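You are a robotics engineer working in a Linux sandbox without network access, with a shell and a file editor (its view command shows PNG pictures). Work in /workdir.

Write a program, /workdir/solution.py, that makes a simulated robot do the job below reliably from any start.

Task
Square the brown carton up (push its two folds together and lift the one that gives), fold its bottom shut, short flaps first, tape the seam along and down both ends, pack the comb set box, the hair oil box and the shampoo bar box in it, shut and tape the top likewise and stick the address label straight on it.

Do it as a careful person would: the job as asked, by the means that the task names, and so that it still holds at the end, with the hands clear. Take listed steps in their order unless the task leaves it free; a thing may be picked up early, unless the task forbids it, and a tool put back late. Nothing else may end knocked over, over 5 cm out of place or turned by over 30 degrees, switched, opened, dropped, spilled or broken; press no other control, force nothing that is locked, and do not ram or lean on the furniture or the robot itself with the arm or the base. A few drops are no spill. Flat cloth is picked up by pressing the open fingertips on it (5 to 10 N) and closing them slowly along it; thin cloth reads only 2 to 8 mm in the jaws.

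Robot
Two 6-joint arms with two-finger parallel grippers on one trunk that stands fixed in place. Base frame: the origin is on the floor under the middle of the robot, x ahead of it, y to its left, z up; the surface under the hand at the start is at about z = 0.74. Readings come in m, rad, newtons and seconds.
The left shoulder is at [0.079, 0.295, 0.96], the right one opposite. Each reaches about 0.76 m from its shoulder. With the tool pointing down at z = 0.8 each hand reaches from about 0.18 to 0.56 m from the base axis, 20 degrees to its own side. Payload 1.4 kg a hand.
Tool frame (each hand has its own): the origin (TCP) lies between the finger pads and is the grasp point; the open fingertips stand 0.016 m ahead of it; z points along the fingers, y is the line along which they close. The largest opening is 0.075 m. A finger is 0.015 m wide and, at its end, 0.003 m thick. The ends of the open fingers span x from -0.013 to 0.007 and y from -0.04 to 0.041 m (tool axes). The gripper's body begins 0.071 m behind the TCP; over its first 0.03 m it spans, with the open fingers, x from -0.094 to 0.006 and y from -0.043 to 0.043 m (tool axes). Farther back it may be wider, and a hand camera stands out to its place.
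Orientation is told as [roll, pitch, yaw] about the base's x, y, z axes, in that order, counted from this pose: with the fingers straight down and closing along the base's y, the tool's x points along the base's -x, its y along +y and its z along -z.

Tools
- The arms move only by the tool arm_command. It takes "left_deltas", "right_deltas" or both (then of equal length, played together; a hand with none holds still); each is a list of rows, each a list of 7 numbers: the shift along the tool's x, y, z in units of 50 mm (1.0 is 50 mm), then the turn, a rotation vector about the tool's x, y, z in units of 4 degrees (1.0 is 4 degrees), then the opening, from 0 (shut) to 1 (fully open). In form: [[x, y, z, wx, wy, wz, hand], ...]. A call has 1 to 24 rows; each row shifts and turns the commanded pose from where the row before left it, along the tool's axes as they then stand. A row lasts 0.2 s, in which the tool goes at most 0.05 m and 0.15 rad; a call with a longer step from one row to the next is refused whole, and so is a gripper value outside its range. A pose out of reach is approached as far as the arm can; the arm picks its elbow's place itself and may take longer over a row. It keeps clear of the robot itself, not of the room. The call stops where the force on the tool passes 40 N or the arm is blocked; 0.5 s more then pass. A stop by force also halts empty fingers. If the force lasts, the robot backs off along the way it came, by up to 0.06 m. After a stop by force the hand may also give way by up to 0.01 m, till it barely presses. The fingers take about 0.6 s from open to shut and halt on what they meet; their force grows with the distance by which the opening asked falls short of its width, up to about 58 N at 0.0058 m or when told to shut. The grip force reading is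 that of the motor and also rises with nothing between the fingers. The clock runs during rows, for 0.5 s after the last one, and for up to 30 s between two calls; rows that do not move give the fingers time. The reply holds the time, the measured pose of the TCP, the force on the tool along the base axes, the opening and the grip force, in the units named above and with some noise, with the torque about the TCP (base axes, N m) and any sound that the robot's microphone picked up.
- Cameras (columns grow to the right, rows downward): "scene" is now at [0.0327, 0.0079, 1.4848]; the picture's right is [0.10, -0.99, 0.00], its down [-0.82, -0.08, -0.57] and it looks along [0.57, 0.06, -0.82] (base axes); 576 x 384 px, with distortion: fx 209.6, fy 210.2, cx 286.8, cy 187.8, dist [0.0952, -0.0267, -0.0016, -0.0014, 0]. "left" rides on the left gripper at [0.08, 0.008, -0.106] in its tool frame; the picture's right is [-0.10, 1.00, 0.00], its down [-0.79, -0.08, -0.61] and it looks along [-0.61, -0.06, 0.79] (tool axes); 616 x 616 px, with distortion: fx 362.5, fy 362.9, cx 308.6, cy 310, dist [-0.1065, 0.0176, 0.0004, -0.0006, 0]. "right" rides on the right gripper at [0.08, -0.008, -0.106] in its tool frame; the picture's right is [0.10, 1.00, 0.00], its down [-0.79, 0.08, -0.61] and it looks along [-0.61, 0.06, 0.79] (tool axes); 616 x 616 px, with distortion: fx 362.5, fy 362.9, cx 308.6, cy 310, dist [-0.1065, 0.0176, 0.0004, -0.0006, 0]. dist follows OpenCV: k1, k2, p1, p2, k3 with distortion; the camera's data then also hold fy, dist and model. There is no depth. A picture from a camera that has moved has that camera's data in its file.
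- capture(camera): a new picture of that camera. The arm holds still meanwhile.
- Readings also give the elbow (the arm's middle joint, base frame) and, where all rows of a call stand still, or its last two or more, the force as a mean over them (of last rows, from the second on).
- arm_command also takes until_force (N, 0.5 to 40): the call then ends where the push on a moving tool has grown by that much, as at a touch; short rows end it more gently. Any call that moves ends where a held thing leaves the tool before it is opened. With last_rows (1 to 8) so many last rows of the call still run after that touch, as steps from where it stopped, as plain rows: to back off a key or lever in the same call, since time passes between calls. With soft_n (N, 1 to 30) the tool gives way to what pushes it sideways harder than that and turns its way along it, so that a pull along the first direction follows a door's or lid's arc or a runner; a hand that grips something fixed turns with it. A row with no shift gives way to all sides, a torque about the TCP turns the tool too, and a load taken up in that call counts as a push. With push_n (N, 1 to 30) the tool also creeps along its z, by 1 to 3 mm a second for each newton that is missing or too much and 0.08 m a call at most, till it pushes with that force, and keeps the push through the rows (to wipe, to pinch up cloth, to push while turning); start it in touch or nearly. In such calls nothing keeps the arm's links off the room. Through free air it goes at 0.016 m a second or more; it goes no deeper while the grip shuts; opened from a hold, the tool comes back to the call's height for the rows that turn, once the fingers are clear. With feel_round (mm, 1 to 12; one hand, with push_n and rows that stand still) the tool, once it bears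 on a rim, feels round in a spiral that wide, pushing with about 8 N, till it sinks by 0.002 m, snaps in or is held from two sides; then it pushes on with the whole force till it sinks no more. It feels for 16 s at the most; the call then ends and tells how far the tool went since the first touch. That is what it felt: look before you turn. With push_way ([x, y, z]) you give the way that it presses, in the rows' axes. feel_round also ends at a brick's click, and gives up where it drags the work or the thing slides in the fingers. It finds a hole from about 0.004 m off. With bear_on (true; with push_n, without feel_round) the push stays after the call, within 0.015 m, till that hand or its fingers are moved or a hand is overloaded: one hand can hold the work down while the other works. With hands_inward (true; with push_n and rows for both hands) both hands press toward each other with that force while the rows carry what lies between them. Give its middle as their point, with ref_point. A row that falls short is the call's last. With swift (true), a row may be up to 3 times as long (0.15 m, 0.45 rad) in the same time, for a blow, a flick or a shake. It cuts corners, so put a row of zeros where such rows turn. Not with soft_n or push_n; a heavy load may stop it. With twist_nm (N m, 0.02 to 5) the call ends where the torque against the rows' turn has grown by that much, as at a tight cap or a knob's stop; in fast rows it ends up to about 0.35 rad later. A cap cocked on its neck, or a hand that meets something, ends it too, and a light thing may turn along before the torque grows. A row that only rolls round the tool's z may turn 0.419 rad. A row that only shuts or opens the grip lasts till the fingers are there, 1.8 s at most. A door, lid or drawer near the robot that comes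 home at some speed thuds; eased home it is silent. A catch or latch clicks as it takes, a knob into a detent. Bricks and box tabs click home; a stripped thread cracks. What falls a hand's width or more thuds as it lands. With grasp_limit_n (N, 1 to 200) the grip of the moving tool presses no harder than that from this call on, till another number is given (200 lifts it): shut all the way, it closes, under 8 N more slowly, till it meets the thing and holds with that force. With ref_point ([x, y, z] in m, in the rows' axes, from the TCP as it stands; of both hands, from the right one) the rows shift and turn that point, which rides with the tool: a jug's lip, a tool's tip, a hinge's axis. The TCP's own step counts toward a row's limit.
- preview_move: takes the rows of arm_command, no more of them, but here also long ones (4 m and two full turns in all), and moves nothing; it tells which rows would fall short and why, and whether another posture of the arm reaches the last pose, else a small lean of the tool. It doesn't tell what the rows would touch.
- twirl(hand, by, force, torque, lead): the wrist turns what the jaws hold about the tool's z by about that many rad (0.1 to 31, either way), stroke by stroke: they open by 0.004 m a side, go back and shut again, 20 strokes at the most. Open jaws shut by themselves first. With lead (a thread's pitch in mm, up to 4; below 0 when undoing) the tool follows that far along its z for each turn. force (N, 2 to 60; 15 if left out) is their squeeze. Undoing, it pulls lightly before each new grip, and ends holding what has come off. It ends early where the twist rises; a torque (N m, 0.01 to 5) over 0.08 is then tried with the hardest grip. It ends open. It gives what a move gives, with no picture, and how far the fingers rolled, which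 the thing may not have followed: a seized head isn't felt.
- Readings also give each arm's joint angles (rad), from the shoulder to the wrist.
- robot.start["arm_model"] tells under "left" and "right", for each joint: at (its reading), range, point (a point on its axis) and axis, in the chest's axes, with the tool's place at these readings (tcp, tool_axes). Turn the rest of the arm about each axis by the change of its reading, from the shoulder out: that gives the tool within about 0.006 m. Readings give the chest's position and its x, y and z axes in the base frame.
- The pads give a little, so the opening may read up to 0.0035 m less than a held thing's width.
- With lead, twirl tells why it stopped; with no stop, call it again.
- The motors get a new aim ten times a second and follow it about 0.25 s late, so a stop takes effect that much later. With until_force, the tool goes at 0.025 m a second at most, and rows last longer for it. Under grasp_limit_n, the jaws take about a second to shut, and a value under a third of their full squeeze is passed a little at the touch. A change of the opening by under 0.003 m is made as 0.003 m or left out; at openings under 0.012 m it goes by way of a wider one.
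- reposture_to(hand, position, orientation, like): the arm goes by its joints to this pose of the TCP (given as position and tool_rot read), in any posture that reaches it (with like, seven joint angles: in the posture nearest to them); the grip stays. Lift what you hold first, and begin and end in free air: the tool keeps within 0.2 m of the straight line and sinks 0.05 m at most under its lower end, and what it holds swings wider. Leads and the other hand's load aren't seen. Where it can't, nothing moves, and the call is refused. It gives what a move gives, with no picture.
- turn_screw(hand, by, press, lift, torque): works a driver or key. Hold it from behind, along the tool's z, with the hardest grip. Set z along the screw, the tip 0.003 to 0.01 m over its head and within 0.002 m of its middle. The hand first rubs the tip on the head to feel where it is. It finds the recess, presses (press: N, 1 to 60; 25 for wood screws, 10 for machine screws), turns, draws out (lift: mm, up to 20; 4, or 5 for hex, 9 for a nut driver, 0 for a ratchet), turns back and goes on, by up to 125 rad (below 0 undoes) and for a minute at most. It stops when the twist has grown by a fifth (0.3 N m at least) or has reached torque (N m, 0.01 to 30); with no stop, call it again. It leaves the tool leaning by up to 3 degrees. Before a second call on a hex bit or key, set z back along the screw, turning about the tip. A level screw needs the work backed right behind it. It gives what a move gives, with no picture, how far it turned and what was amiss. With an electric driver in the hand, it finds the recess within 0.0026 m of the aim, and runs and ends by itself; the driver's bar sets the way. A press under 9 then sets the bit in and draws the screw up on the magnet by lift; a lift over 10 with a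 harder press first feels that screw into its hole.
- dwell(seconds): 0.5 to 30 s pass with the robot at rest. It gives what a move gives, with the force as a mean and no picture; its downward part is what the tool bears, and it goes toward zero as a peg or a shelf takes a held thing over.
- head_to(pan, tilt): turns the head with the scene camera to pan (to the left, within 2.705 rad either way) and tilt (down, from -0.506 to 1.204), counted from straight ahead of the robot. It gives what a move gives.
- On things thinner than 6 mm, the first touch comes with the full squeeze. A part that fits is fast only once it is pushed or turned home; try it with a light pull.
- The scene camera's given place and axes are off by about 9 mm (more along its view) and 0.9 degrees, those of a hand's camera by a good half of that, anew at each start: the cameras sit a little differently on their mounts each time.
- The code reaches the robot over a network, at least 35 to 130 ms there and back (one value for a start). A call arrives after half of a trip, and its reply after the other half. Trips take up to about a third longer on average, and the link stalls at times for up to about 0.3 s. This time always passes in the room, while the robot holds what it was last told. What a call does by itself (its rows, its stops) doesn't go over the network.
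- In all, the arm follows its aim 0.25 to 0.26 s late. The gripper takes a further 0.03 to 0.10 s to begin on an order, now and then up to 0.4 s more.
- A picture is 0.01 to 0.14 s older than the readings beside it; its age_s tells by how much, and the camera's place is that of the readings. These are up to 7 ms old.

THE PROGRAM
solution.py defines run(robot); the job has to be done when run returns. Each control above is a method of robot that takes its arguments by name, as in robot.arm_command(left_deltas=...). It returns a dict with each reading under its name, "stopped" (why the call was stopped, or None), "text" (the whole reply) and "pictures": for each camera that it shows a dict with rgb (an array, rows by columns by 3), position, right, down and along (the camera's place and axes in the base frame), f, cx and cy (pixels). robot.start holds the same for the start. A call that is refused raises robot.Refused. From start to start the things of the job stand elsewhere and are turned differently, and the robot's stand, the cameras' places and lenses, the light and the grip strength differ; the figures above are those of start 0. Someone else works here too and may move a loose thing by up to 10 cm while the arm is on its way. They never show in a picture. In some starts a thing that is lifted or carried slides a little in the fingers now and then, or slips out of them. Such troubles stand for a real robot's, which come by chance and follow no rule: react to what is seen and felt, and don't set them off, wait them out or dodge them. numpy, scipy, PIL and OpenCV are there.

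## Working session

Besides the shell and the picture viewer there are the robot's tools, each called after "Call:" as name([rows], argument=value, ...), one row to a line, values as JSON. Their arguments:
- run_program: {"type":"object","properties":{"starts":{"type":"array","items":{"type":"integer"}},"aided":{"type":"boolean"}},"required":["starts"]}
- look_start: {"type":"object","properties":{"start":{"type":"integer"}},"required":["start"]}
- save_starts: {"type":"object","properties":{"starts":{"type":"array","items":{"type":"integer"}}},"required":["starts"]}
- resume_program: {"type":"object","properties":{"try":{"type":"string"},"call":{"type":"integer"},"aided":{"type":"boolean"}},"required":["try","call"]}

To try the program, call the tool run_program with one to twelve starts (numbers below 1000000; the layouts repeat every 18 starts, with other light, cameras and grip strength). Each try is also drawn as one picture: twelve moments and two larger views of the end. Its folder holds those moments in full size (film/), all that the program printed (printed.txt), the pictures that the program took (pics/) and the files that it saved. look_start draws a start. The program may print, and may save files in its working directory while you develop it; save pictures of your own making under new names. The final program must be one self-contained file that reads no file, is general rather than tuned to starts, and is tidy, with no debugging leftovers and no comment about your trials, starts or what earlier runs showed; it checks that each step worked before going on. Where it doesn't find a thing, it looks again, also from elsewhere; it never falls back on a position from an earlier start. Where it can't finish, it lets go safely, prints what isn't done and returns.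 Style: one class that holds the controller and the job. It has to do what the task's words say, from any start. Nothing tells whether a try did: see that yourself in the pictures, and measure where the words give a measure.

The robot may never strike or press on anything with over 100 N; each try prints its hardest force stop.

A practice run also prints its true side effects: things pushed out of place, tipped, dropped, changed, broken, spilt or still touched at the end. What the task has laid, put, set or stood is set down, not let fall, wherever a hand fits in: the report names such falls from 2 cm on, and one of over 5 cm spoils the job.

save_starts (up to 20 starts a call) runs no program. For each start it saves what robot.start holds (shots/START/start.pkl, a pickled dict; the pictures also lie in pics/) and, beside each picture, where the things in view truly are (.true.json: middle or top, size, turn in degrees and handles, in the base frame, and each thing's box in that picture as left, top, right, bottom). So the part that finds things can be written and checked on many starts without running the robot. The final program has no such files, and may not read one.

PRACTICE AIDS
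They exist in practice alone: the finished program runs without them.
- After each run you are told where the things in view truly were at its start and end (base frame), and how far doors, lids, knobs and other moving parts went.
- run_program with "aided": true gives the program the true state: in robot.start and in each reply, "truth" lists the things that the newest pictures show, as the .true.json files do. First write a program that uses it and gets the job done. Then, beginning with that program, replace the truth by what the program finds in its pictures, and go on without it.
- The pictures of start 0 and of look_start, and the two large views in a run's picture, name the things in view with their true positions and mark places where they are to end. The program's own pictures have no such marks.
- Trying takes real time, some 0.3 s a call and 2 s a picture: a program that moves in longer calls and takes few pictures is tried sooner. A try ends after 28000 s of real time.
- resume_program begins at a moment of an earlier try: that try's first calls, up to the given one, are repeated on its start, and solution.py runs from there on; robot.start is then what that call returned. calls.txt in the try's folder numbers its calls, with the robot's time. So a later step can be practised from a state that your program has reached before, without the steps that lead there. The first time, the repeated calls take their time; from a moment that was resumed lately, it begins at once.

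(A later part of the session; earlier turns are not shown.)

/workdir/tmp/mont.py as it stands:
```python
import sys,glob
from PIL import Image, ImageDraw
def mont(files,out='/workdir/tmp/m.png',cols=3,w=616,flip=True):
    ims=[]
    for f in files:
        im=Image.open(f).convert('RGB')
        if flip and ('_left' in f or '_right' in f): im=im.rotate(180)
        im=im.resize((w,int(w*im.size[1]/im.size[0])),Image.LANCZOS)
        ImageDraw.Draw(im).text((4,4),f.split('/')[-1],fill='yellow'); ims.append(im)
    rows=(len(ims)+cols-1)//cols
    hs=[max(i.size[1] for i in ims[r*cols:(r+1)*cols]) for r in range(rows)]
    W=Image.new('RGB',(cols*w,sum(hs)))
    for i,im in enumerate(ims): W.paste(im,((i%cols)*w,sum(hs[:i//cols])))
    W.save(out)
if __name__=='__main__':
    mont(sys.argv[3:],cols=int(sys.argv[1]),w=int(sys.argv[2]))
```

```bash
cd /workdir; grep -E " DO |Trouble|FAILED|CRASH|STOP|SEE" runs/110_start226/log.txt | cut -c1-180; echo; sed -n '/MARK 6/,/MARK 9/p' runs/110_start229/log.txt | grep -E " DO |Trouble|FAILED|CRASH|STOP|glance|PACKED|stow|go\+" | cut -c1-180;grep -E "Trouble|FAILED|CRASH|STOP|MARK 13" runs/110_start229/log.txt; echo; cut -c1-180 runs/110_start233/log.txt
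```

```text
  SEE #67 p36 gun q [0.96] [ 0.381 -0.399] 27.4  off [-5. -3.] -0.6 tilt 0
 DO #67 moved('move_gun', 0, 'take') 0.00 to_x=0.284 to_y=-0.53 to_yaw=45 tilt=0 lean=13 lift_tilt=0 
  SEE #95 p42 gun q [0.9] [ 0.286 -0.531] 44.8  off [-2. -3.] -0.2 tilt 0
  SEE #101 p45 carton q [0.98] [ 0.334 -0.   ] -4.6 [2. 0. 0. 0. 0.] TRUE W=2  off [-3.  1.] 0.4 tilt 0
 DO #101 slide_flat 0.09 left=0.074 right=0.0145 tilt=13.3 lean=11.8 x=0.45 y=-0.0359 yaw=-0.0307 
  SEE #121 p51 carton q [0.98] [ 0.45  -0.035] -0.5 [2. 0. 0. 0. 0.] TRUE W=2  off [-1.  1.] 0.5 tilt 0
 DO #121 open_up(133,) 0.66 along=-0.038 tilt=25.6 lean=13.7 pitch=61 swing=2.12 pin=-0.0129 slant=9.6 left-body=0.6@press+1
  SEE #152 p57 carton q [0.84] [ 0.454 -0.032] -1.1 [88.  0.  0.  0.  0.] TRUE W=88  off [-2.  2.] -0.1 tilt 0

 DO #495 slide_standing(0,) 0.01 left=0 right=45 x=0.416 y=-0.048 yaw=4.07 
    glance #501 p143 carton q [0.68] [ 0.452 -0.119] 1.1 [92.  2.  4.  4.  0.] TRUE W=88 bb=90 bt=1 fb=90 ft=1 lb=95 rb=91 off [-5. -6.] 0.1 tilt 90
 DO #516 whole(0,) 0.00 along=0 lean=16 tilt=0 
    glance #521 p149 hair oil box q [0.75] [0.279 0.166] 6.2  off [-3. -2.] -0.8 tilt 0
       .#536 stow_box+18 l miss [-6.  2. -7.] F [-0.  1.  1.] w 41
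    glance #540 p152 carton q [0.58] [ 0.416 -0.047] 4.2 [92.  4.  3.  4.  1.] TRUE W=88 bb=90 bt=1 fb=90 ft=1 lb=95 rb=91 off [-3. -5.] -0.8 tilt 90
       .#544 stow_box+21 l miss [ -4.   6. -12.] F [-0. -0.  1.] w 41
       .#545 stow_box+21 l miss [-3.  5. -8.] F [ 0. -0. -0.] w 41
       .#546 stow_box+21 l miss [-3.  4. -8.] F [-0.  0.  0.] w 41
       .#547 go+1 l miss [-2.  5. -2.] F [ 1. -1. -2.] w 41
       .#549 go+1 l miss [ 0.  3. -2.] F [-1.  1.  3.] w 54
       .#551 stow_box+32 l miss [-1.  4. -4.] F [-0.  0.  1.] w 0
       .#552 stow_box+32 l miss [ 1.  3. -1.] F [ 0.  0. -1.] w 0
       .#553 go+1 l miss [5. 1. 2.] F [-1. -0. -1.] w 0
       .#554 go+1 l miss [-0.  4. -3.] F [-0.  1.  3.] w 0
       .#555 go+1 l miss [-2.  4. -2.] F [-1.  1.  3.] w 0
  PACKED #566 hair oil box 0.56
 DO #578 slide_standing(0,) 0.01 left=23 right=43.6 x=0.408 y=-0.0644 yaw=4.22 
    glance #584 p165 carton q [0.67] [ 0.416 -0.046] 4.1 [92.  4.  4.  4.  1.] TRUE W=88 bb=90 bt=1 fb=90 ft=1 lb=94 rb=90 off [-4. -6.] -0.9 tilt 90
 DO #598 drawn 0.41 by=0.0364 pitch=134 along=0.00187 lean=17.3 tilt=3.66 left-body=0.3@draw+10
   #599 STOP draw+7 None ["left hand out of reach, approached as far as the arm can: row 12 (row 12: the arm would meet the robot's body; short by 0.003 m and 0.017 rad)"] {'left':
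    glance #605 p171 comb set box q [0.61] [0.195 0.191] -5.9  off [-6. -2.] 0.1 tilt 0
 DO #615 whole(0,) 0.00 along=0.00338 lean=17.2 tilt=1.6 
    glance #620 p177 comb set box q [0.92] [0.241 0.184] -6.1  off [-3. -2.] -0.1 tilt 0
       .#635 stow_box+18 l miss [-3.  3. -3.] F [-1.  1.  1.] w 47
    glance #639 p180 carton q [0.52] [ 0.405 -0.062] 3.4 [92.  4.  4.  3.  0.] TRUE W=88 bb=90 bt=1 fb=90 ft=1 lb=94 rb=90 off [-4. -5.] -0.6 tilt 90
       .#643 stow_box+21 l miss [ -4.   3. -12.] F [-1.  1.  2.] w 47
       .#644 stow_box+21 l miss [-3.  4. -4.] F [ 1. -1. -2.] w 47
       .#645 stow_box+21 l miss [-3.  2. -2.] F [ 0. -0. -2.] w 47
       .#646 go+1 l miss [-1.  2.  1.] F [ 1. -1. -3.] w 47
       .#648 go+1 l miss [ 1.  1. -1.] F [-1.  0.  2.] w 60
       .#650 stow_box+32 l miss [-1. -0.  1.] F [-0.  0. -1.] w 0
       .#651 stow_box+32 l miss [-2. -0.  1.] F [-0. -0. -2.] w 0
       .#652 go+1 l miss [-3.  1.  1.] F [ 1. -0. -2.] w 0
       .#653 go+1 l miss [-1. -0. -1.] F [-1.  0.  2.] w 0
       .#654 go+1 l miss [-1.  0.  0.] F [-0.  0.  2.] w 0
  PACKED #665 comb set box 0.82
 DO #671 whole(0,) 0.09 along=0.0132 lean=19.7 tilt=-5.71 
    glance #676 p190 shampoo bar box q [0.97] [0.352 0.198] 4.9  off [-3. -3.] -0.1 tilt 0
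       .#692 stow_box+18 l miss [-2.  0. -2.] F [ 0. -0. -1.] w 54
    glance #696 p193 carton q [0.6] [ 0.406 -0.062] 3.3 [92.  4.  4.  4.  0.] TRUE W=88 bb=90 bt=1 fb=90 ft=1 lb=90 rb=90 off [-3. -5.] -0.7 tilt 90
       .#700 stow_box+21 l miss [-4.  2. -5.] F [ 1. -1. -2.] w 54
       .#701 stow_box+21 l miss [-4.  3. -5.] F [ 0. -0. -1.] w 54
       .#702 stow_box+21 l miss [-0.  8. 17.] F [ 2. -4. -9.] w 54
       .#703 go+1 l miss [ 1. -2.  3.] F [ 0. -1. -3.] w 54
       .#705 go+1 l miss [-1. -0. -2.] F [-1.  1.  3.] w 61
       .#706 go+1 l miss [-3. -0. -2.] F [-1.  1.  2.] w 61
  PACKED #717 shampoo bar box 1.04
   #599 STOP draw+7 None ["left hand out of reach, approached as far as the arm can: row 12 (row 12: the arm would meet the robot's body; short by 0.003 m and 0.017 rad)"] {'left': 0.005, 'right': 0.003}
=== MARK 13 at call 1320 t=2119 cpu=896

=== MARK 0 at call 61 t=56 cpu=47
  SEE #67 p36 label q [1.0] [ 0.676 -0.158] -48.0  off [1. 3.] -0.0 tilt 0
 DO #67 take_label 0.00 pitch=25 swing=0 
       68 [-2.5  0.7  0.7] 0.0304 [0.616, 1.121, 0.0, 1.311, -0.412, 1.337, -1.716]
       .#68 take_label+6 l miss [-0.  0.  1.] F [ 7. -5. -3.] w 30
    glance #72 p39 label q [0.85] [ 0.68  -0.162] -48.1  off [ 5. -1.] -0.1 tilt 0
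       73 [-4.5  3.2  2.1] 0.0304 [0.616, 1.127, 0.0, 1.3, -0.412, 1.339, -1.716]
       74 [-2.9  2.8  1.6] 0.0304 [0.618, 1.127, 0.0, 1.3, -0.412, 1.34, -1.717]
       75 [ 3.1 -2.4 -0.7] 0.0304 [0.618, 1.126, 0.0, 1.302, -0.412, 1.34, -1.717]
       76 [ 1.4 -0.4  0.8] 0.0304 [0.616, 1.127, 0.0, 1.311, -0.419, 1.339, -1.717]
       77 [-9.1  7.1  3.1] 0.0304 [0.63, 1.285, 0.0, 0.988, -0.26, 1.354, -1.709]
       .#77 take_label+9 l miss [0. 1. 4.] F [ 6. -4. -4.] w 30
       78 [-5.5  4.5  1.8] 0.0304 [0.63, 1.299, 0.0, 0.974, -0.255, 1.354, -1.707]
       79 [ 0.6  0.3 -0.4] 0.0125 [0.63, 1.297, 0.0, 0.974, -0.251, 1.351, -1.709]
       .#79 take_label+12 l miss [ 0. -0. -1.] F [ 2. -2. -1.] w 12
       80 [-0.9  1.4  1.1] 0.0002 [0.632, 1.288, 0.0, 0.969, -0.258, 1.36, -1.709]
       81 [ 7.2 -5.  -0.7] 0.0002 [0.621, 1.012, 0.0, 1.141, -0.122, 1.339, -1.712]
       .#81 take_label+14 l miss [-2.  1. -7.] F [-4.  3.  2.] w 0
       82 [ 4.5 -3.  -0.8] 0.0002 [0.623, 1.012, 0.0, 1.147, -0.122, 1.339, -1.712]
```

```bash
cd /workdir && grep -E " DO |TAPE|MARK|Trouble" runs/110_start229/log.txt | head -80; cat final.sh; wc -l src/*.py
```

```text
=== MARK 0 at call 67 t=90 cpu=48
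 DO #73 moved('move_gun', 0, 'take') 0.12 to_x=0.364 to_y=-0.45 to_yaw=39.3 tilt=-1.4 lean=3.33 lift_tilt=12.7 
=== MARK 1 at call 103 t=127 cpu=52
 DO #109 slide_flat 0.62 left=0.0721 right=0.0416 tilt=10 lean=23.3 x=0.434 y=-0.0365 yaw=-15.5 right-gun=0.3@slide_flat+16 carton-hair oil box=0.3@slide_flat+10
 DO #129 open_up(133,) 3.22 along=-0.0307 tilt=25.2 lean=17.7 pitch=61 swing=30.6 pin=0.0212 slant=15.5 carton-feeder=1.5@open_up+46 carton-label=1.0@open_up+46 left-body=0.7@pin_lip+9
=== MARK 2 at call 160 t=285 cpu=348
 DO #160 stand_up 0.11 x=0.416 y=-0.068 yaw=11.1 swing=30 
=== MARK 3 at call 185 t=324 cpu=350
 DO #185 bend_flap('right', 'left', 46) 0.00 along=0.01 tilt=28 
 DO #215 bend_flap('right', 'right', 46) 0.00 along=0.01 tilt=28 
 DO #244 shut_near 0.00 tilt=76 swing=0 
 DO #285 shut_far 0.00 tilt=52.5 lean=14.7 
=== MARK 4 at call 319 t=524 cpu=372
 DO #325 slide_standing(0,) 0.00 left=0 right=60 x=0.425 y=-0.083 yaw=47.1 
 DO #346 take_gun(180, -15) 0.00 tilt=0 
 DO #362 tape_seam(6.5,) 0.01 midway=-0.045 slope=89 
 DO #402 lay('right',) 0.00 x=0.367 y=-0.454 yaw=37.9 tilt=0 
  TAPE #433 p119 27 31 31 82 74 70 97 96 90 90 90 84 92 79 91 85 88 73
=== MARK 5 at call 439 t=702 cpu=382
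 DO #439 roll 0.00 to_x=0.408 to_y=-0.129 to_yaw=2.12 
 DO #463 roll 0.00 to_x=0.442 to_y=-0.125 to_yaw=4.42 
=== MARK 6 at call 483 t=801 cpu=411
 DO #495 slide_standing(0,) 0.01 left=0 right=45 x=0.416 y=-0.048 yaw=4.07 
 DO #516 whole(0,) 0.00 along=0 lean=16 tilt=0 
 DO #578 slide_standing(0,) 0.01 left=23 right=43.6 x=0.408 y=-0.0644 yaw=4.22 
 DO #598 drawn 0.41 by=0.0364 pitch=134 along=0.00187 lean=17.3 tilt=3.66 left-body=0.3@draw+10
 DO #615 whole(0,) 0.00 along=0.00338 lean=17.2 tilt=1.6 
=== MARK 7 at call 665 t=1091 cpu=698
=== MARK 8 at call 665 t=1091 cpu=698
 DO #671 whole(0,) 0.09 along=0.0132 lean=19.7 tilt=-5.71 
=== MARK 9 at call 717 t=1150 cpu=703
 DO #717 slide_standing(0,) 0.00 left=0 right=45 x=0.476 y=-0.138 yaw=4.5 
 DO #738 bend_flap('right', 'left', 46) 0.00 along=0.01 tilt=28 
 DO #766 bend_flap('right', 'right', 46) 0.00 along=0.01 tilt=28 
 DO #792 shut_near 0.01 tilt=76 swing=0 
 DO #835 shut_far 0.00 tilt=40.1 lean=15.3 
=== MARK 10 at call 873 t=1408 cpu=808
 DO #879 slide_standing(0,) 0.00 left=-11.1 right=60 x=0.42 y=-0.0832 yaw=45.9 
 DO #901 slide_standing(0,) 0.02 left=-12.4 right=60 x=0.419 y=-0.0831 yaw=46 
 DO #923 take_gun(180, -15) 0.00 tilt=0 
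 DO #938 tape_seam(6.5,) 0.13 midway=-0.045 slope=89 
 DO #979 lay('right',) 0.00 x=0.387 y=-0.447 yaw=36.3 tilt=0 
  TAPE #1006 p262 7 14 14 56 53 49 92 97 85 87 88 87 91 91 88 81 81 84
 DO #1012 take_gun(180, -15) 0.00 tilt=0 
 DO #1030 tape_seam(7.2,) 0.14 midway=-0.045 slope=89 
 DO #1069 lay('right',) 0.00 x=0.398 y=-0.447 yaw=35.1 tilt=0 
  TAPE #1099 p279 7 9 19 57 50 50 91 88 91 90 92 90 88 90 85 83 79 82
 DO #1105 take_gun(180, -15) 0.00 tilt=0 
 DO #1123 tape_seam(7.9,) 0.13 midway=-0.045 slope=89 
 DO #1166 lay('right',) 0.00 x=0.405 y=-0.446 yaw=34.1 tilt=0 
  TAPE #1195 p296 13 14 20 53 49 46 86 94 88 92 84 90 86 86 87 79 88 83
=== MARK 11 at call 1195 t=1943 cpu=880
 DO #1201 moved('move_gun', 0, None) 0.03 to_x=0.322 to_y=-0.447 to_yaw=2.2 lean=27.8 lift_tilt=1.19 
 DO #1230 moved('move_gun', 0, None) 0.03 to_x=0.322 to_y=-0.447 to_yaw=2.2 lean=27.8 lift_tilt=1.19 
=== MARK 12 at call 1262 t=2017 cpu=890
 DO #1268 whole 0.01 pitch=25.9 swing=-14.9 heading=40.7 lean=19.1 
 DO #1300 press_label 0.00 heading=40 lean=20 
=== MARK 13 at call 1320 t=2119 cpu=896
#!/bin/bash
# the clean program
cd /workdir; cat src/[0-9]*.py > solution.py; python3 -c "import ast;ast.parse(open('solution.py').read())"
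   264 src/00_head.py
   248 src/10_motion.py
    75 src/15_travel.py
   126 src/20_calib.py
   263 src/25_things.py
    65 src/30_survey.py
   153 src/35_look.py
   174 src/38_plan.py
   206 src/40_square.py
    82 src/45_flaps.py
   219 src/50_tape.py
   150 src/55_pack.py
   282 src/60_job.py
     4 src/90_run.py
  2311 total
```

```bash
cd /workdir && cat src/60_job.py
```

```text
    # ------------------------------------------------------------------ the job

    def back_off(self):
        """After trouble: stop pushing, let go of what is not meant to be carried and lift the hands."""
        with contextlib.suppress(Failed):
            self.move(*[(self.tool(h), 0 * Z) for h in HANDS])
            self.wait(1)
        for h in HANDS:
            if self.held[h] not in (None, "label") and self.width(h) < 0.008:
                self.lost = self.held[h]
                self.hold(h, None)
            with contextlib.suppress(Failed):
                if not self.held[h] and self.opening[h] < self.width(h) - 0.001:
                    self.grip(h, min(self.width(h) + 0.012, FULL_OPENING))
                if self.aim[h][2, 3] < 1.05:
                    self.move(**{h: shifted(self.aim[h] @ pose(-0.03 * Z * (not self.held[h])), (0.07 if self.held[h] else 0.02) * Z)}, speed=0.5)

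    def clear_up(self):
        """Set down what the hands still hold, and look where a thing that slipped from them has got to."""
        for h in HANDS:
            if self.held[h] not in (None, "label"):
                self.withdraw(self.centre("carton"))
                self.put_back(h)
        lost, self.lost = self.lost, None
        if lost:
            self.observe(lost)

    def until(self, done, what, step, name="carton"):
        """Try a step, looking at a thing after each time, till it is done."""
        for tried in range(TRIES + 1):
            try:
                if tried:
                    self.clear_up()
                    self.observe(name)
                if done():
                    return
                if tried < TRIES:
                    step()
            except Failed as trouble:
                print(f"Trouble in trying to {what}: {trouble}.")
                self.back_off()
        raise Failed(f"could not {what}")

    def bring_gun(self, place, span, then=None, **next_settings):
        """Lift or drag the gun to about a place where the next step can follow, or at least nearer to it.

        If it has fallen on its back, it is flipped first; if its handle is out of reach, it is drawn nearer.
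        """
        def moved(way, end, then, to_x, to_y, to_yaw, lean, lift_tilt, **values):
            way(end, to_x, to_y, to_yaw, lean, lift_tilt)
            if self.rehearsing and then:
                then(**values)

        if abs(self.things["gun"][3]) > 90:
            place, span, then, next_settings = self.usual("flipping"), 1.0, self.flip_gun, {"first": (15, -10, 30)}
            if self.plan(then, **next_settings)[0] < 2:
                return self.do(then, **next_settings)
        found = []
        for (span, then), way in itertools.product(((span, then), (1.2, None)), (self.move_gun, self.drag_gun)):
            settings = dict(self.around(*place, span, "to_"), **next_settings, lean=(13, -25, 55), lift_tilt=TILT)
            found.append((*self.choose([functools.partial(moved, way, end, then) for end in ENDS], **settings)[:2], settings))
            if found[-1][0] < MOST_STRAIN / 2:
                return self.do(found[-1][1], **settings)
        _, move, settings = min(found, key=lambda f: f[0])
        x, y = apply(self.place("gun"), GRIP)[:2] - RIGHT_SHOULDER
        if np.hypot(x, y) > 0.58:
            heading = np.degrees(np.arctan2(y, x))
            settings = {"heading": (heading, heading - 60, heading + 60), "by": (0.13, 0.05, 0.15), "pitch": (45, 30, 55)}
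            move = self.choose([functools.partial(self.draw_gun, side) for side in (1, -1)], **settings)[1]
        self.work(move, self.things["carton"][[0, 1, 5]], **settings)

    def ready_gun(self):
        """Lay the gun out of the way, turned so that the hand can grip it with the camera towards its head."""
        def ready():
            x, y, _, roll, _, _ = self.things["gun"]
            return self.gun_home and abs(roll) < 90 and np.all(np.abs((x, y) - station[:2]) < 0.18) and self.plan(take, tilt=TILT)[0] < 2

        def take(tilt):
            del self.things["carton"]
            self.strain("gun", np.linalg.norm(self.things["gun"][:2] - self.usual("squaring")[:2]) - 0.28, 0.05)
            self.take_gun(*TAPING_GRIP, tilt)

        station = self.usual("gun")
        self.observe("gun")
        self.until(ready, "lay the gun ready", lambda: self.bring_gun(station, 1.0, take, tilt=TILT), "gun")

    def square_up(self):
        settings = {"along": (-0.04, -0.045, 0.05), "tilt": (25, 15, 30), "lean": (25, -10, 40), "pitch": (48, 44, 61), "swing": (8, 0, 35),
                    "pin": (-0.02, -0.021, 0.03), "slant": (10, 9, 32)}
        held = []

        def whole(**values):
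            self.open_up(133, **values)
            self.withdraw(self.centre("carton"))
            for back in (0.05, 0):
                self.travel("right", self.upper_flap(35, self.place("carton") @ pose(0.135 * X), 0, 16, back))

        def attempt():
            corner = self.angle("corner")
            to = np.clip(held[-1] * 90 / corner, held[-1] + 3, 146) if held and corner > 70 else 133
            if corner < 20 and np.linalg.norm(apply(self.place("carton"), -(LENGTH / 2 + WIDTH) * Y)[:2] - RIGHT_SHOULDER) > 0.7:
                return self.do(self.turn_flat, turn=(25, 10, 35))
            if corner < 20:
                self.make_room(whole, self.usual("squaring"), **settings)
            self.do(functools.partial(self.open_up, to), **settings)
            held.append(to)

        self.observe("carton")
        self.until(lambda: self.angle("corner") > 86, "square the carton up", attempt)

    def stand_on_top(self):
        def attempt():
            self.do(self.stand_up, **self.around(*self.usual("upside down"), 0.8), swing=(30, 10, 60))

        self.until(lambda: self.stance == "upside down", "stand the carton on its top", attempt)

    def shut(self):
        """Fold the four upper flaps in, the short ones first."""
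        start, short = self.usual(self.stance), {"along": (0.01, 0, 0.02), "tilt": (28, 18, 34)}
        near = {"tilt": (76, 68, 85), "swing": (0, -1, 20)}
        far = {"tilt": (50 if self.stance == "upright" else 70, 35, 85), "lean": (15, 10, 28)}

        def whole(along, tilt, near_tilt, far_tilt, lean):
            for step, *values in ((self.bend_flap, "right", "left", 46, along, tilt), (self.bend_flap, "right", "right", 46, along, tilt),
                                  (self.shut_near, near_tilt, 0), (self.shut_far, far_tilt, lean)):
                step(*values)
                self.withdraw(self.centre("carton"))

        def crease(name):
            self.work(self.choose([functools.partial(self.bend_flap, h, name, 46) for h in HANDS[::-1]], **short)[1], start, **short)
            self.creased.add(name)

        self.creased = set()
        self.make_room(whole, start, **short, near_tilt=near["tilt"], far_tilt=far["tilt"], lean=far["lean"])
        for name in HANDS:
            self.until(lambda: name in self.creased, f"bend the {name} flap", functools.partial(crease, name))
        self.until(lambda: min(self.angle("left"), self.angle("right")) > 55 and self.angle("near") > 30, "fold the short flaps",
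                   lambda: self.work(self.shut_near, start, **near))
        self.until(lambda: self.angle("far") > 30, "fold the far flap", lambda: self.work(self.shut_far, start, **far))

    def tape(self):
        slopes, tried = {"midway": (-0.045, -0.07, -0.03), "slope": (89, 84, 100)}, []

        def whole(tilt, **values):
            self.take_gun(*TAPING_GRIP, tilt)
            self.tape_seam(6.5, **values)

        def attempt():
            self.ready_gun()
            self.make_room(whole, self.usual("taping"), tilt=TILT, **slopes)
            self.do(functools.partial(self.take_gun, *TAPING_GRIP), tilt=TILT)
            tried.append(min(6.5 + 0.7 * len(tried), 8))
            self.do(functools.partial(self.tape_seam, tried[-1]), **slopes)

        self.until(lambda: tried and self.tape_is_on(), "tape the seam", attempt)
        self.bend(near=90, far=90)
        if self.stance == "upside down":
            self.ready_gun()

    def make_way(self, step, **settings):
        """Set aside the boxes that stand in the way of a step."""
        def unhindered(**values):
            self.things = {name: state for name, state in self.things.items() if name not in BOXES}
            step(**values)

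        def aside(name, end, to_x, to_y, to_yaw, **values):
            hand = self.take_box(name, end, **values)
            self.lay(hand, to_x, SIDE[hand] * to_y, to_yaw)

        strain = self.plan(step, **settings)[0]
        least, values = self.plan(unhindered, **settings)
        start, ways = self.things["carton"][[0, 1, 5]], dict(self.around(*STATIONS["aside"], prefix="to_"), **BOX_GRIP)
        for name in BOXES if strain > least + 1.5 else ():
            self.rehearse(step, values)
            if sum(strain for what, strain in self.strains.items() if name in what) > 0.5:
                self.observe(name)
                self.work(self.choose([functools.partial(aside, name, end) for end in ENDS], start, **ways)[1], start, **ways)
                self.observe(name)

    def turn_upright(self):
        start = self.usual("turning")
        settings = self.around(*start, 0.6, "to_")

        def roll(to_x, to_y, to_yaw):
            self.roll_over(to_x, to_y, to_yaw)
            if self.rehearsing and self.stance != "upright":
                self.roll_over(to_x, to_y, to_yaw)

        def attempt():
            if self.stance == "upside down":
                self.make_way(roll, **settings)
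                self.make_room(roll, start, **settings)
            self.do(roll, **settings)

        self.until(lambda: self.stance == "upright", "turn the carton over", attempt)

    def pack(self, name):
        hooks = ({"by": (0.05, 0.035, 0.06), "pitch": (45, 35, 60)}, {"by": (0.03, 0.02, 0.045), "pitch": (128, 120, 140)})
        start, tried = self.usual("packing"), []

        def whole(end, **values):
            self.stow_box(self.take_box(name, end, **values))

        def drawn(by, pitch, **values):
            self.draw_box(name, by, pitch)
            if self.rehearsing:
                whole(0, **values)

        def easiest():
            self.observe(name)
            return self.choose([functools.partial(whole, end) for end in ENDS], start, **BOX_GRIP)[:2]

        def attempt():
            strain, step = easiest()
            if strain > 1:
                strains = [self.station(drawn, start, **hook, **BOX_GRIP)[0] for hook in hooks]
                if min(strains) + 0.7 < strain:
                    self.work(drawn, start, **hooks[np.argmin(strains)], **BOX_GRIP)
                    strain, step = easiest()
            neighbour = next((n for n in BOXES if WALL[name] > 0 > WALL[n] and n in self.things), None)
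            if neighbour and strain > 3:
                return self.pack(neighbour)
            self.make_room(step, start, **BOX_GRIP)
            tried.append(name)
            self.do(step, **BOX_GRIP)

        if name in self.things:
            self.until(lambda: tried and self.packed_share(name) > 0.25, f"pack the {name}", attempt)
            del self.things[name]

    def return_gun(self):
        self.observe("gun")
        self.until(lambda: np.all(np.abs(wrapped(self.things["gun"][[0, 1, 5, 3]] - (*self.gun_home, 0))) < (0.022, 0.022, 12, 90)),
                   "put the gun back", lambda: self.bring_gun(self.gun_home, 0.1), "gun")

    def label(self):
        taking, dabbing, pressed = {"pitch": (25, 18, 40), "swing": (0, -50, 50)}, {"heading": (40, -20, 60), "lean": (20, 15, 35)}, []

        def whole(pitch, swing, **values):
            self.take_label(pitch, swing)
            self.lay_label(**values)
            if self.rehearsing:
                self.press_label(**values)

        def attempt():
            if self.held["left"]:
                return self.do(self.lay_label, **dabbing)
            self.work(whole, self.usual("taping"), **taking, **dabbing)

        def on_top():
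            return self.things["label"][2] > self.rim()[2, 3] - 0.01

        self.observe("label")
        self.note_feeder()
        self.until(on_top, "stick the label on", attempt, "label")
        self.until(lambda: pressed, "press the label on", lambda: pressed.append(self.do(self.press_label, **dabbing)))
        self.observe("label")
        label = inverse(self.rim()) @ self.place("label")
        self.check(abs(wrapped(yaw_of(label), 90)) < 6 and np.all(np.abs(label[:2, 3]) < (0.05, 0.06)), "the label is not straight on the top")

    def stages(self):
        return [("lay the gun ready", self.ready_gun), ("square the carton up", self.square_up),
                ("stand it on its top", self.stand_on_top), ("fold its bottom shut", self.shut), ("tape its bottom", self.tape),
                ("turn it over", self.turn_upright), *[(f"pack the {name}", functools.partial(self.pack, name)) for name in BOXES],
                ("fold its top shut", self.shut), ("tape its top", self.tape), ("put the gun back", self.return_gun),
                ("stick the label on straight", self.label)]

    def run(self):
        undone = [("find the things", self.survey)] + self.stages()
        try:
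            while undone:
                undone[0][1]()
                del undone[0]
        except Exception as trouble:
            print(f"Giving up: {trouble}.")
            print("Not done: " + "; ".join(what for what, _ in undone) + ".")
            for step in [self.back_off, self.clear_up] + [self.return_gun] * bool(self.gun_home) + [lambda: self.withdraw(self.centre("carton"))]:
                    step()
        else:
            print("The carton is packed, taped and labelled.")
```

```bash
cd /workdir && cat src/50_tape.py; ls runs/110_start229/pics | tail -50
```

```text
    # ------------------------------------------------------------------ taking and setting down

    def hold(self, hand, name, tool=None):
        """Note that a hand holds a thing, as it lies to a tool pose; with None, that it holds nothing."""
        self.held[hand], self.load[hand], self.working_point[hand] = name, (0.0, TIP), TIP
        self.carried[hand] = np.zeros((0, 4))
        if name:
            self.grasp[hand] = grasp = inverse(self.aim[hand] if tool is None else tool) @ self.place(name)
            if name == "gun":
                balls = GUN_BALLS
                self.load[hand], self.working_point[hand] = (GUN_WEIGHT, apply(grasp, GUN_CENTRE)), apply(grasp, ROLLER)
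            else:
                points = edge_points(solids(self.parts(name))[1], 0.04)[1]
                balls = np.column_stack([points, np.full(len(points), 0.001)])
            self.carried[hand] = np.column_stack([apply(grasp, balls[:, :3]), balls[:, 3]])

    def bringing(self, hand, place):
        """The tool pose that has what the hand holds at a place."""
        return place @ inverse(self.grasp[hand])

    def lay(self, hand, x, y, yaw, tilt=0.0):
        """Set what a hand holds down on the table; with a tilt, it touches with an edge and sinks flat as it is let go."""
        def lowest(tool):
            return np.min(apply(tool, self.carried[hand][:, :3])[:, 2] - self.carried[hand][:, 3])

        name = self.held[hand]
        place = self.frame_of(np.r_[x, y, self.things[name][2:5], yaw])
        level = self.bringing(hand, place)
        goal = pose(level[:3, 3], rot(place[:3, 0], tilt) @ level[:3, :3])
        goal = shifted(goal, (lowest(level) - lowest(goal)) * Z)
        self.touched = (name,)
        self.strain((hand, "tilt"), 33 - abs(tilt), 30)
        self.travel(hand, shifted(goal, 0.06 * Z))
        self.move(**{hand: shifted(goal, 0.025 * Z)}, speed=0.7)
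        self.settle(hand, tolerance=0.003)
        self.move(**{hand: shifted(goal, 0.002 * Z)}, speed=0.3)
        self.hold(hand, None)
        self.stand(name, place)
        self.move(**{hand: goal}, speed=0.3)
        self.grip(hand, self.size(name)[0] + 0.012 if name in BOXES else 0.05)
        self.move(**{hand: shifted(goal, 0.08 * Z)})

    def put_back(self, hand):
        """Set what a hand holds down where it was taken."""
        self.do(functools.partial(self.lay, hand), **self.around(*self.things[self.held[hand]][[0, 1, 5]]), tilt=TILT)

    def draw(self, hand, name, top, width, by, rotation, forces):
        """Hook the fingertips behind a thing's top and draw it along that frame's x, with forces that pull and press."""
        side, (pull, press) = np.sign(rotation[0, 2]), forces

        def hook(x, z, pull=0.0, press=0.0):
            return touch(top, (side * (width / 2 + x), 0, z), rotation, (-side * pull, 0, -press))

        self.travel(hand, hook(-0.025, 0.025)[0], 0.0)
        self.glance(name)
        self.settle(hand)
        self.move(**{hand: [hook(0.008, 0.004), hook(0.013, -0.004), -press * Z, hook(0.013 - min(by, 0.04), -0.004, pull, press),
                            hook(0.013 - by, -0.004, pull, press), 0 * Z]}, speed=0.3)
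        self.move(**{hand: hook(-by, 0.02)})
        self.stand(name, shifted(self.place(name), -side * (by - 0.005) * top[:3, 0]))

    def on_handle(self, back=0.0):
        """A level frame in the gun's handle, with x towards its head."""
        return on_table(*apply(self.place("gun"), GRIP - back * X)[:2], self.things["gun"][5]) @ pose(GRIP[2] * Z)

    def grip_gun(self, rotation, back=0.0, up=0.0, force=200):
        """Close the fingers on the lying gun's handle."""
        def handle(over=0.0):
            return self.on_handle(back) @ pose((up + over) * Z, rotation)

        self.touched = ("gun",)
        if self.rehearsing:
            (centres, radii), head = self.balls("right", handle(), 0.055), solids(self.parts("gun", whole=True)[:-1])
            self.strain(("right", "gun"), np.min(distances(centres, *head) - radii[:, None]), 0.005)
        self.travel("right", handle(0.06), 0.055)
        self.glance("gun")
        self.gun_home = self.gun_home or tuple(self.things["gun"][[0, 1, 5]])
        self.move(right=handle(0.045))
        self.settle("right")
        self.move(right=handle(), speed=0.5)
        self.settle("right")
        self.move(right=0.03 + 0.04 * abs(rotation[2, 1]))
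        self.grip("right", 0.0, force)
        self.check(0.012 < self.width("right") < 0.028 + 0.03 * abs(rotation[2, 1]), "the gun's handle is not in the fingers")

    def take_gun(self, yaw, lean, tilt=0.0):
        """Lift the gun, with the camera towards its end (yaw 0) or its head (yaw 180). In a tilted hand it turns till
        its handle lies flat on the pads."""
        self.strain(("right", "tilt"), 33 - abs(tilt), 30)
        self.grip_gun(rot(X, tilt) @ down(yaw, lean), up=0.00015 * abs(tilt))
        self.hold("right", "gun", self.on_handle() @ pose(0.00015 * abs(tilt) * Z, down(yaw, lean)))
        self.move(right=[shifted(self.aim["right"], up * Z) for up in (0.025, 0.06 + 0.001 * abs(tilt))], speed=0.4)

    def move_gun(self, end, x, y, yaw, lean, tilt):
        self.take_gun(end, lean, tilt)
        self.lay("right", x, y, yaw)

    def drag_gun(self, end, x, y, yaw, lean, tilt):
        """Hold the gun by the very end of its handle and drag it over the table."""
        self.grip_gun(rot(X, tilt) @ down(end, lean), HANDLE_END, 0.006)
        start, goal = self.place("gun"), self.frame_of(np.r_[x, y, self.things["gun"][2:5], yaw])
        grasp, places = inverse(start) @ self.aim["right"], [blend(start, goal, t) for t in (0, 0.25, 0.5, 0.75, 1)]
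        self.sweep("gun", *places[1:])
        self.stand("gun", goal)
        self.move(right=[shifted(place @ grasp, 0.008 * Z) for place in places] + [goal @ grasp], speed=0.4)
        self.grip("right", 0.055)
        self.move(right=shifted(self.aim["right"], 0.06 * Z))

    def draw_gun(self, camera_side, heading, by, pitch):
        """Draw the gun nearer by its roll of tape."""
        top = on_table(*apply(self.place("gun"), HUB)[:2], heading) @ pose(HUB[2] * Z)
        self.touched = ("gun",)
        self.sweep("gun", shifted(self.place("gun"), -by / 2 * top[:3, 0]))
        self.draw("right", "gun", top, 0.11, by, rot(Y, pitch) @ tool_axes(X, camera_side * Y), (5, 6))

    def flip_gun(self, first):
        """Turn the gun end over end: raise it by its handle, swing it past the upright and lower it.

        While its head rests on the table, the handle swivels in a light grip. The hand's lean begins at `first`.
        """
        up, length, light = 0.006, 0.279, 14

        def swung(slope, head, lean):
            side = 0.028 * np.sign(90 - slope)
            return start @ pose((head - side, 0, up - 0.028) + rot(Y, slope) @ (-length, 0, side), down(180, first + lean))

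        self.grip_gun(down(180, first), HANDLE_END, up, light)
        start = self.on_handle(HANDLE_END)
        self.stand("gun", start @ pose((length - 0.03, 0, GUN_HEIGHT - 2 * GRIP[2]), rot(Y, 180)) @ inverse(start) @ self.place("gun"))
        self.move(right=[swung(slope, head, 0) for slope, head in ((20, 0.27), (40, 0.23), (55, 0.18), (70, 0.17), (90, 0.12))], speed=0.4)
        self.grip("right", 0.0)
        self.move(right=[shifted(swung(90, 0.12, lean), 0.035 * Z) for lean in (0, 50)] + [swung(125, -0.03, 50)], speed=0.5)
        self.grip("right", 0.0, light)
        self.move(right=[swung(slope, -0.03, lean) for slope, lean in ((140, 48), (155, 42), (170, 34), (180, 30))], speed=0.4)
        self.grip("right", 0.05)
        self.move(right=shifted(self.aim["right"], 0.08 * Z))

    # ------------------------------------------------------------------ taping

    def tape_seam(self, roll, midway, slope):
        """Roll the tape up the right end, along the seam and down the left end, and cut it.

        The roller presses with the force `roll`, while the left hand holds the carton.
        """
        rim, hold = self.rim(), 12.0

        def gun(y, z, slope, along=0.0, up=0.0):
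            rotation = np.column_stack([-Z, -Y, -X]) @ rot(Z, 98 - slope)
            return self.bringing("right", rim @ pose((0, y, z) - rotation @ ROLLER, rotation)), rim[:3, :3] @ (0, along, up)

        def on_seam(z, force=0.0, against=0.0):
            return touch(rim, (0, 0.075, 0.003 + z), down(-90, 27), (0, against, -force))

        def beside(z, force=0.0, against=0.0):
            return touch(rim, (0.062, 0.01, 0.002 + z), rot((-0.64, 0.77, 0), 47) @ down(-60), (0, against, -force))

        def lead(*path, speed=0.3):
            self.follow("right", path, 0.018, "the gun's roller is off its way", speed)

        self.touched = ("carton",)
        self.travel("left", on_seam(0.085)[0], FULL_OPENING)
        self.glance("carton")
        self.move(left=on_seam(0.06))
        self.settle("left")
        self.move(left=[on_seam(0.04, 3), on_seam(0.02, 7), (*on_seam(0, hold), 0.06)], speed=0.5)
        self.travel("right", gun(-0.17, -0.02, 90)[0])
        self.move(right=gun(-0.15, -0.064, 90))
        self.settle("right")
        self.move(right=gun(-0.135, -0.064, 90), speed=0.2)
        self.move(on_seam(0, hold, -0.65 * roll), gun(-0.135, -0.057, 90, roll), 0.5)
        self.move(right=gun(-0.135, -0.004, 90, roll), speed=0.2)
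        landing = -0.105 + np.clip(self.miss("right") @ rim[:3, 1] - 0.01, 0, 0.012)
        self.move(on_seam(0, hold), gun(-0.135, -0.004, 90, 0.5), 0.5)
        self.move(right=[gun(-0.134, 0.014, 88), gun(landing - 0.002, 0.018, 86)], speed=0.4)
        lead(gun(landing, 0.013, 86, 0, -roll), gun(-0.085, 0.013, 87, 1, -roll), gun(midway, 0.013, slope, 1, -roll))
        self.bend(near=90, far=90, left=92, right=92)
        self.move(left=[on_seam(0), shifted(on_seam(0.03)[0], 0.01 * rim[:3, 1]), (*beside(0.025), 0.0), beside(0.01)])
        self.move(left=beside(0), speed=0.3)
        self.move(left=beside(0, hold))
        lead(gun(0.03, 0.013, 58, 1, -roll), gun(0.112, 0.013, 44, 1, -roll))
        lead([gun(0.116, 0.013, 43), gun(0.139, 0.012, 42), gun(0.142, -0.014, 41), gun(0.135, -0.016, 41)])
        self.sounds = ""
        for force in roll + np.array([0, 1.2, 2.4]):
            self.move(beside(0, hold, 0.55 * force), gun(0.135, -0.019, 41, -force, -1), 0.5)
            if "rip" in self.sounds:
                break
        lead(gun(0.135, -0.057, 41, -force, -1), speed=0.2)
        self.sounds = ""
        for slope in (56, 62, 68):
            self.move(right=gun(0.123 + max(0.012, -0.0275 * np.cos(np.radians(slope + 63))), -0.057, slope, -4), speed=0.3)
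            if "snap" in self.sounds:
                break
        self.move(beside(0, hold), gun(0.141, -0.05, slope), 0.5)
        self.move(right=gun(0.155, -0.05, slope))
        self.move(left=[beside(0), beside(0.025)])
        self.travel("left", self.lookout("left", rim[:3, 3], LOOKOUTS[0] + max(0, rim[1, 3]) * np.array([0.4, 1.5, 0.2])), FULL_OPENING)
        self.move(right=[gun(0.16, -0.05, slope), gun(0.16, 0.05, slope)])

    def tape_contrast(self):
        """How much redder and less blue than the carton beside them are points down both ends, and points along the seam."""
        rim, legs = self.rim(), (-0.012, -0.022, -0.032)
        points = np.array([(0, y, z) for y in (-0.123, 0.123) for z in legs] + [(0, y, 0.002) for y in np.linspace(-0.11, 0.11, 12)])
        normals, best = np.repeat([-Y, Y, Z], (3, 3, 12), 0), np.full(len(points), -np.inf)
        views = self.looks(*CAMERAS)
        self.travel("right", self.lookout("right", apply(rim, points[0]), apply(rim, (-0.22, -0.3, 0.2))))
        for opening in (FULL_OPENING, 0.0):
            self.grip("right", opening)
            views += self.looks("right")
        self.withdraw(rim[:3, 3])
        for view in views:
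            rgb, clear = self.sample(view, self.project(view, apply(rim, points[:, None] + np.outer((-0.012, 0.012, -0.05, 0.05), X))))
            blue, lines = self.chroma(rgb) @ (-1, 1), apply(inverse(rim), view["frame"][:3, 3]) - points
            facing = clear.all(1) & (np.sum(lines * normals, 1) > 0.2 * np.linalg.norm(lines, axis=1))
            best[facing] = np.maximum(best, blue[:, 2:].min(1) - blue[:, :2].mean(1))[facing]
        return best[:6], best[6:]

    def tape_is_on(self):
        return all(np.all(contrast[np.isfinite(contrast)] > least) for contrast, least in zip(self.tape_contrast(), (0.08, 0.3)))
877_scene.json
877_scene.png
901_left.json
901_left.png
902_right.json
902_right.png
903_scene.json
903_scene.png
907_left.json
907_left.png
908_right.json
908_right.png
909_scene.json
909_scene.png
913_left.json
913_left.png
914_right.json
914_right.png
915_scene.json
915_scene.png
929_left.json
929_left.png
930_right.json
930_right.png
931_scene.json
931_scene.png
935_left.json
935_left.png
936_right.json
936_right.png
937_scene.json
937_scene.png
951_left.json
951_left.png
952_right.json
952_right.png
953_scene.json
953_scene.png
956_left.json
956_left.png
957_right.json
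957_right.png
958_scene.json
958_scene.png
971_left.json
971_left.png
972_right.json
972_right.png
973_scene.json
973_scene.png
```

```bash
cd /workdir && cat v.sh; ls runs/110_start229/pics | sed 's/\..*//' | sort -n -u | tail -60 | tr '\n' ' '; grep -h TAPE runs/*/log.txt | tail -60
```

```text
#!/bin/bash
# v.sh cols width items...  ; item = pic number (14), fN = film moment, 'hands' = all hand pics, 'scenes'; RUN=dir to choose the run
d=${RUN:-$(ls -d /workdir/runs/* | tail -1)}; c=$1; w=$2; shift 2; rm -f /workdir/tmp/m.png; fs=()
for i in "$@"; do
 case $i in
  f*) fs+=($d/film/$(printf %02d ${i#f})_*.png);;
  p*) fs+=($(ls $d/pics/*.png | grep -v /000_ | sort -t/ -k1,1V | sort -V | sed -n "${i#p}p"));;
  hands) fs+=($(ls $d/pics/*_left.png $d/pics/*_right.png 2>/dev/null| grep -v /000_));;
  scenes) fs+=($(ls $d/pics/*_scene.png | grep -v /000_));;
  *) fs+=($(ls $d/pics/$(printf %03d $i)_*.png));;
 esac
done
python3 /workdir/tmp/mont.py $c $w "${fs[@]}"
1047_right 1048_scene 1064_left 1065_right 1066_scene 1116_left 1117_right 1118_scene 1120_left 1121_right 1122_scene 1126_right 1129_right 1135_left 1136_right 1137_scene 1140_left 1141_right 1142_scene 1158_left 1159_right 1160_scene 1212_left 1213_right 1214_scene 1216_left 1217_right 1218_scene 1222_right 1225_right 1231_left 1232_right 1233_scene 1236_left 1237_right 1238_scene 1260_left 1261_right 1262_scene 1265_left 1266_right 1267_scene 1292_left 1293_right 1294_scene 1298_left 1299_right 1300_scene 1303_left 1304_right 1305_scene 1330_left 1331_right 1332_scene 1344_left 1345_right 1346_scene 1350_left 1351_right 1352_scene   TAPE #402 p110 19 20 20 89 79 62 83 79 77 79 77 76 73 73 72 72 74 72
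  TAPE #884 p220 45 33 34 54 53 54 76 81 79 83 81 83 80 77 75 74 73 72
  TAPE #417 p116 20 21 23 77 83 74 78 73 73 77 76 75 74 69 74 69 68 69
  TAPE #981 p256 26 32 27 36 28 26 72 79 79 83 81 80 83 75 74 72 71 73
  TAPE #423 p116 -1 -2 2 2 0 2 -1 -2 -3 1 0 -1 11 5 3 21 1 -1
  TAPE #513 p133 22 17 21 75 65 54 83 84 82 81 82 80 82 83 77 77 75 75
  TAPE #997 p246 36 36 39 44 45 43 81 82 81 79 85 80 92 83 87 78 78 77
  TAPE #413 p116 25 27 24 72 66 48 83 81 84 83 79 80 78 79 79 73 73 71
  TAPE #881 p220 22 21 19 39 40 43 79 76 78 81 83 84 80 81 85 80 79 78
  TAPE #410 p110 27 21 26 86 75 67 81 85 78 80 80 79 77 77 76 73 73 75
  TAPE #929 p233 40 32 30 35 36 40 78 76 82 84 82 83 85 82 79 77 76 77
  TAPE #432 p116 . 18 19 -0 13 7 1 -1 -2 -0 -1 9 18 -1 -2 -0 15 0
  TAPE #523 p133 . 25 16 6 0 -2 84 78 5 -1 -1 -0 -1 1 1 84 77 87
  TAPE #610 p150 . 18 17 95 90 75 92 85 85 86 89 84 85 83 80 80 81 81
  TAPE #1341 p342 8 8 7 46 42 45 89 82 83 90 85 87 85 86 86 84 84 90
  TAPE #1491 p377 5 7 5 49 41 42 87 84 85 82 83 89 85 88 86 84 80 83
  TAPE #1644 p412 6 9 10 45 44 44 92 82 80 85 85 83 89 85 84 85 81 81
  TAPE #1796 p447 7 7 7 47 46 44 79 81 87 83 87 86 84 86 83 84 81 83
  TAPE #1950 p482 15 11 10 49 41 44 82 79 84 82 87 86 86 85 85 83 81 80
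  TAPE #398 p110 21 15 21 99 83 77 82 84 79 83 81 80 77 74 77 74 75 71
  TAPE #832 p217 3 2 5 14 4 4 -1 -1 -0 1 12 -1 0 12 25 2 8 0
  TAPE #905 p243 -1 -1 -6 6 2 6 -3 -2 -1 -1 10 2 0 21 26 -0 0 -3
  TAPE #978 p269 -1 2 7 17 2 -0 2 -2 -2 0 7 1 -1 20 11 10 -1 -2
  TAPE #1051 p295 -4 -7 -1 21 3 2 -4 -3 0 -0 6 2 0 19 24 1 -1 -0
  TAPE #1124 p321 -2 -0 -2 7 0 1 -2 1 0 1 13 1 0 18 26 -0 -0 -1
  TAPE #420 p116 24 21 24 93 95 87 78 79 76 79 80 78 73 74 73 69 72 73
  TAPE #901 p226 20 18 23 52 48 45 79 81 82 82 84 85 82 77 75 77 78 77
  TAPE #428 p116 25 23 22 68 52 50 80 79 80 81 77 82 80 78 80 75 75 77
  TAPE #910 p226 28 22 16 40 41 27 80 82 82 85 87 82 87 84 81 77 76 75
  TAPE #489 p128 52 56 60 80 85 81 89 84 82 76 79 79 81 80 82 76 78 75
  TAPE #493 p134 43 48 50 87 83 81 81 82 84 89 83 90 85 85 86 81 83 81
  TAPE #1120 p283 3 2 1 7 5 9 -5 -1 2 2 10 1 -1 1 0 0 0 -2
  TAPE #1179 p297 -0 2 3 2 -0 2 -10 2 6 5 5 -1 -1 1 1 -1 11 2
  TAPE #1232 p311 -5 2 2 7 -2 2 -6 1 -1 11 9 1 0 -1 -1 0 2 2
  TAPE #1288 p325 0 3 1 9 -1 1 -7 1 2 -2 4 -1 -1 1 1 -0 3 2
  TAPE #1341 p339 -3 2 2 3 -0 2 -8 1 -1 -2 3 -1 -0 0 1 1 -0 1
  TAPE #535 p146 58 51 56 84 82 83 84 80 81 79 79 78 78 80 79 79 75 75
  TAPE #417 p116 29 22 14 82 65 55 82 76 77 82 85 84 81 78 75 73 69 70
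  TAPE #916 p236 23 26 27 60 50 59 81 78 80 86 -1 1 83 80 81 79 79 77
  TAPE #1008 p253 34 31 29 61 50 48 74 86 83 83 87 84 82 86 80 77 73 73
  TAPE #396 p110 5 -2 -0 3 5 -6 -2 -4 8 0 6 11 30 7 1 -4 -0 -0
  TAPE #505 p133 . 15 21 85 79 72 86 85 82 79 86 86 79 73 75 75 74 72
  TAPE #999 p243 39 42 38 64 65 70 86 80 88 84 88 84 84 78 81 85 74 72
  TAPE #412 p110 21 20 23 80 74 63 93 82 84 75 84 82 82 79 79 74 79 75
  TAPE #882 p214 20 27 16 40 38 39 83 82 88 81 84 87 82 84 77 75 75 84
  TAPE #447 p122 25 23 23 79 74 56 78 77 78 79 79 77 75 74 71 71 67 72
  TAPE #926 p232 28 27 28 49 45 47 79 81 81 83 83 82 83 80 77 76 75 77
  TAPE #426 p116 29 25 30 82 86 85 83 83 78 78 78 84 76 75 80 77 74 71
  TAPE #914 p226 28 32 33 74 64 60 83 82 87 86 84 86 88 83 80 78 78 74
  TAPE #419 p116 27 27 24 85 74 70 84 86 84 83 79 82 83 80 80 78 78 80
  TAPE #884 p220 15 24 17 57 51 46 87 80 84 85 84 87 82 84 80 81 75 74
  TAPE #485 p128 32 32 37 83 79 70 86 87 86 81 77 74 79 74 73 73 75 75
  TAPE #951 p232 26 27 24 59 47 49 84 82 81 83 84 84 83 83 82 77 77 78
  TAPE #418 p116 18 15 18 88 75 69 83 83 80 82 79 82 77 79 76 77 76 74
  TAPE #868 p220 30 22 29 56 50 47 86 82 88 83 88 83 87 76 75 76 79 77
  TAPE #712 p182 28 12 19 6 -2 -4 75 -1 -1 -1 -0 -2 -0 0 -1 -1 -1 -0
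  TAPE #433 p119 27 31 31 82 74 70 97 96 90 90 90 84 92 79 91 85 88 73
  TAPE #1006 p262 7 14 14 56 53 49 92 97 85 87 88 87 91 91 88 81 81 84
  TAPE #1099 p279 7 9 19 57 50 50 91 88 91 90 92 90 88 90 85 83 79 82
  TAPE #1195 p296 13 14 20 53 49 46 86 94 88 92 84 90 86 86 87 79 88 83
```

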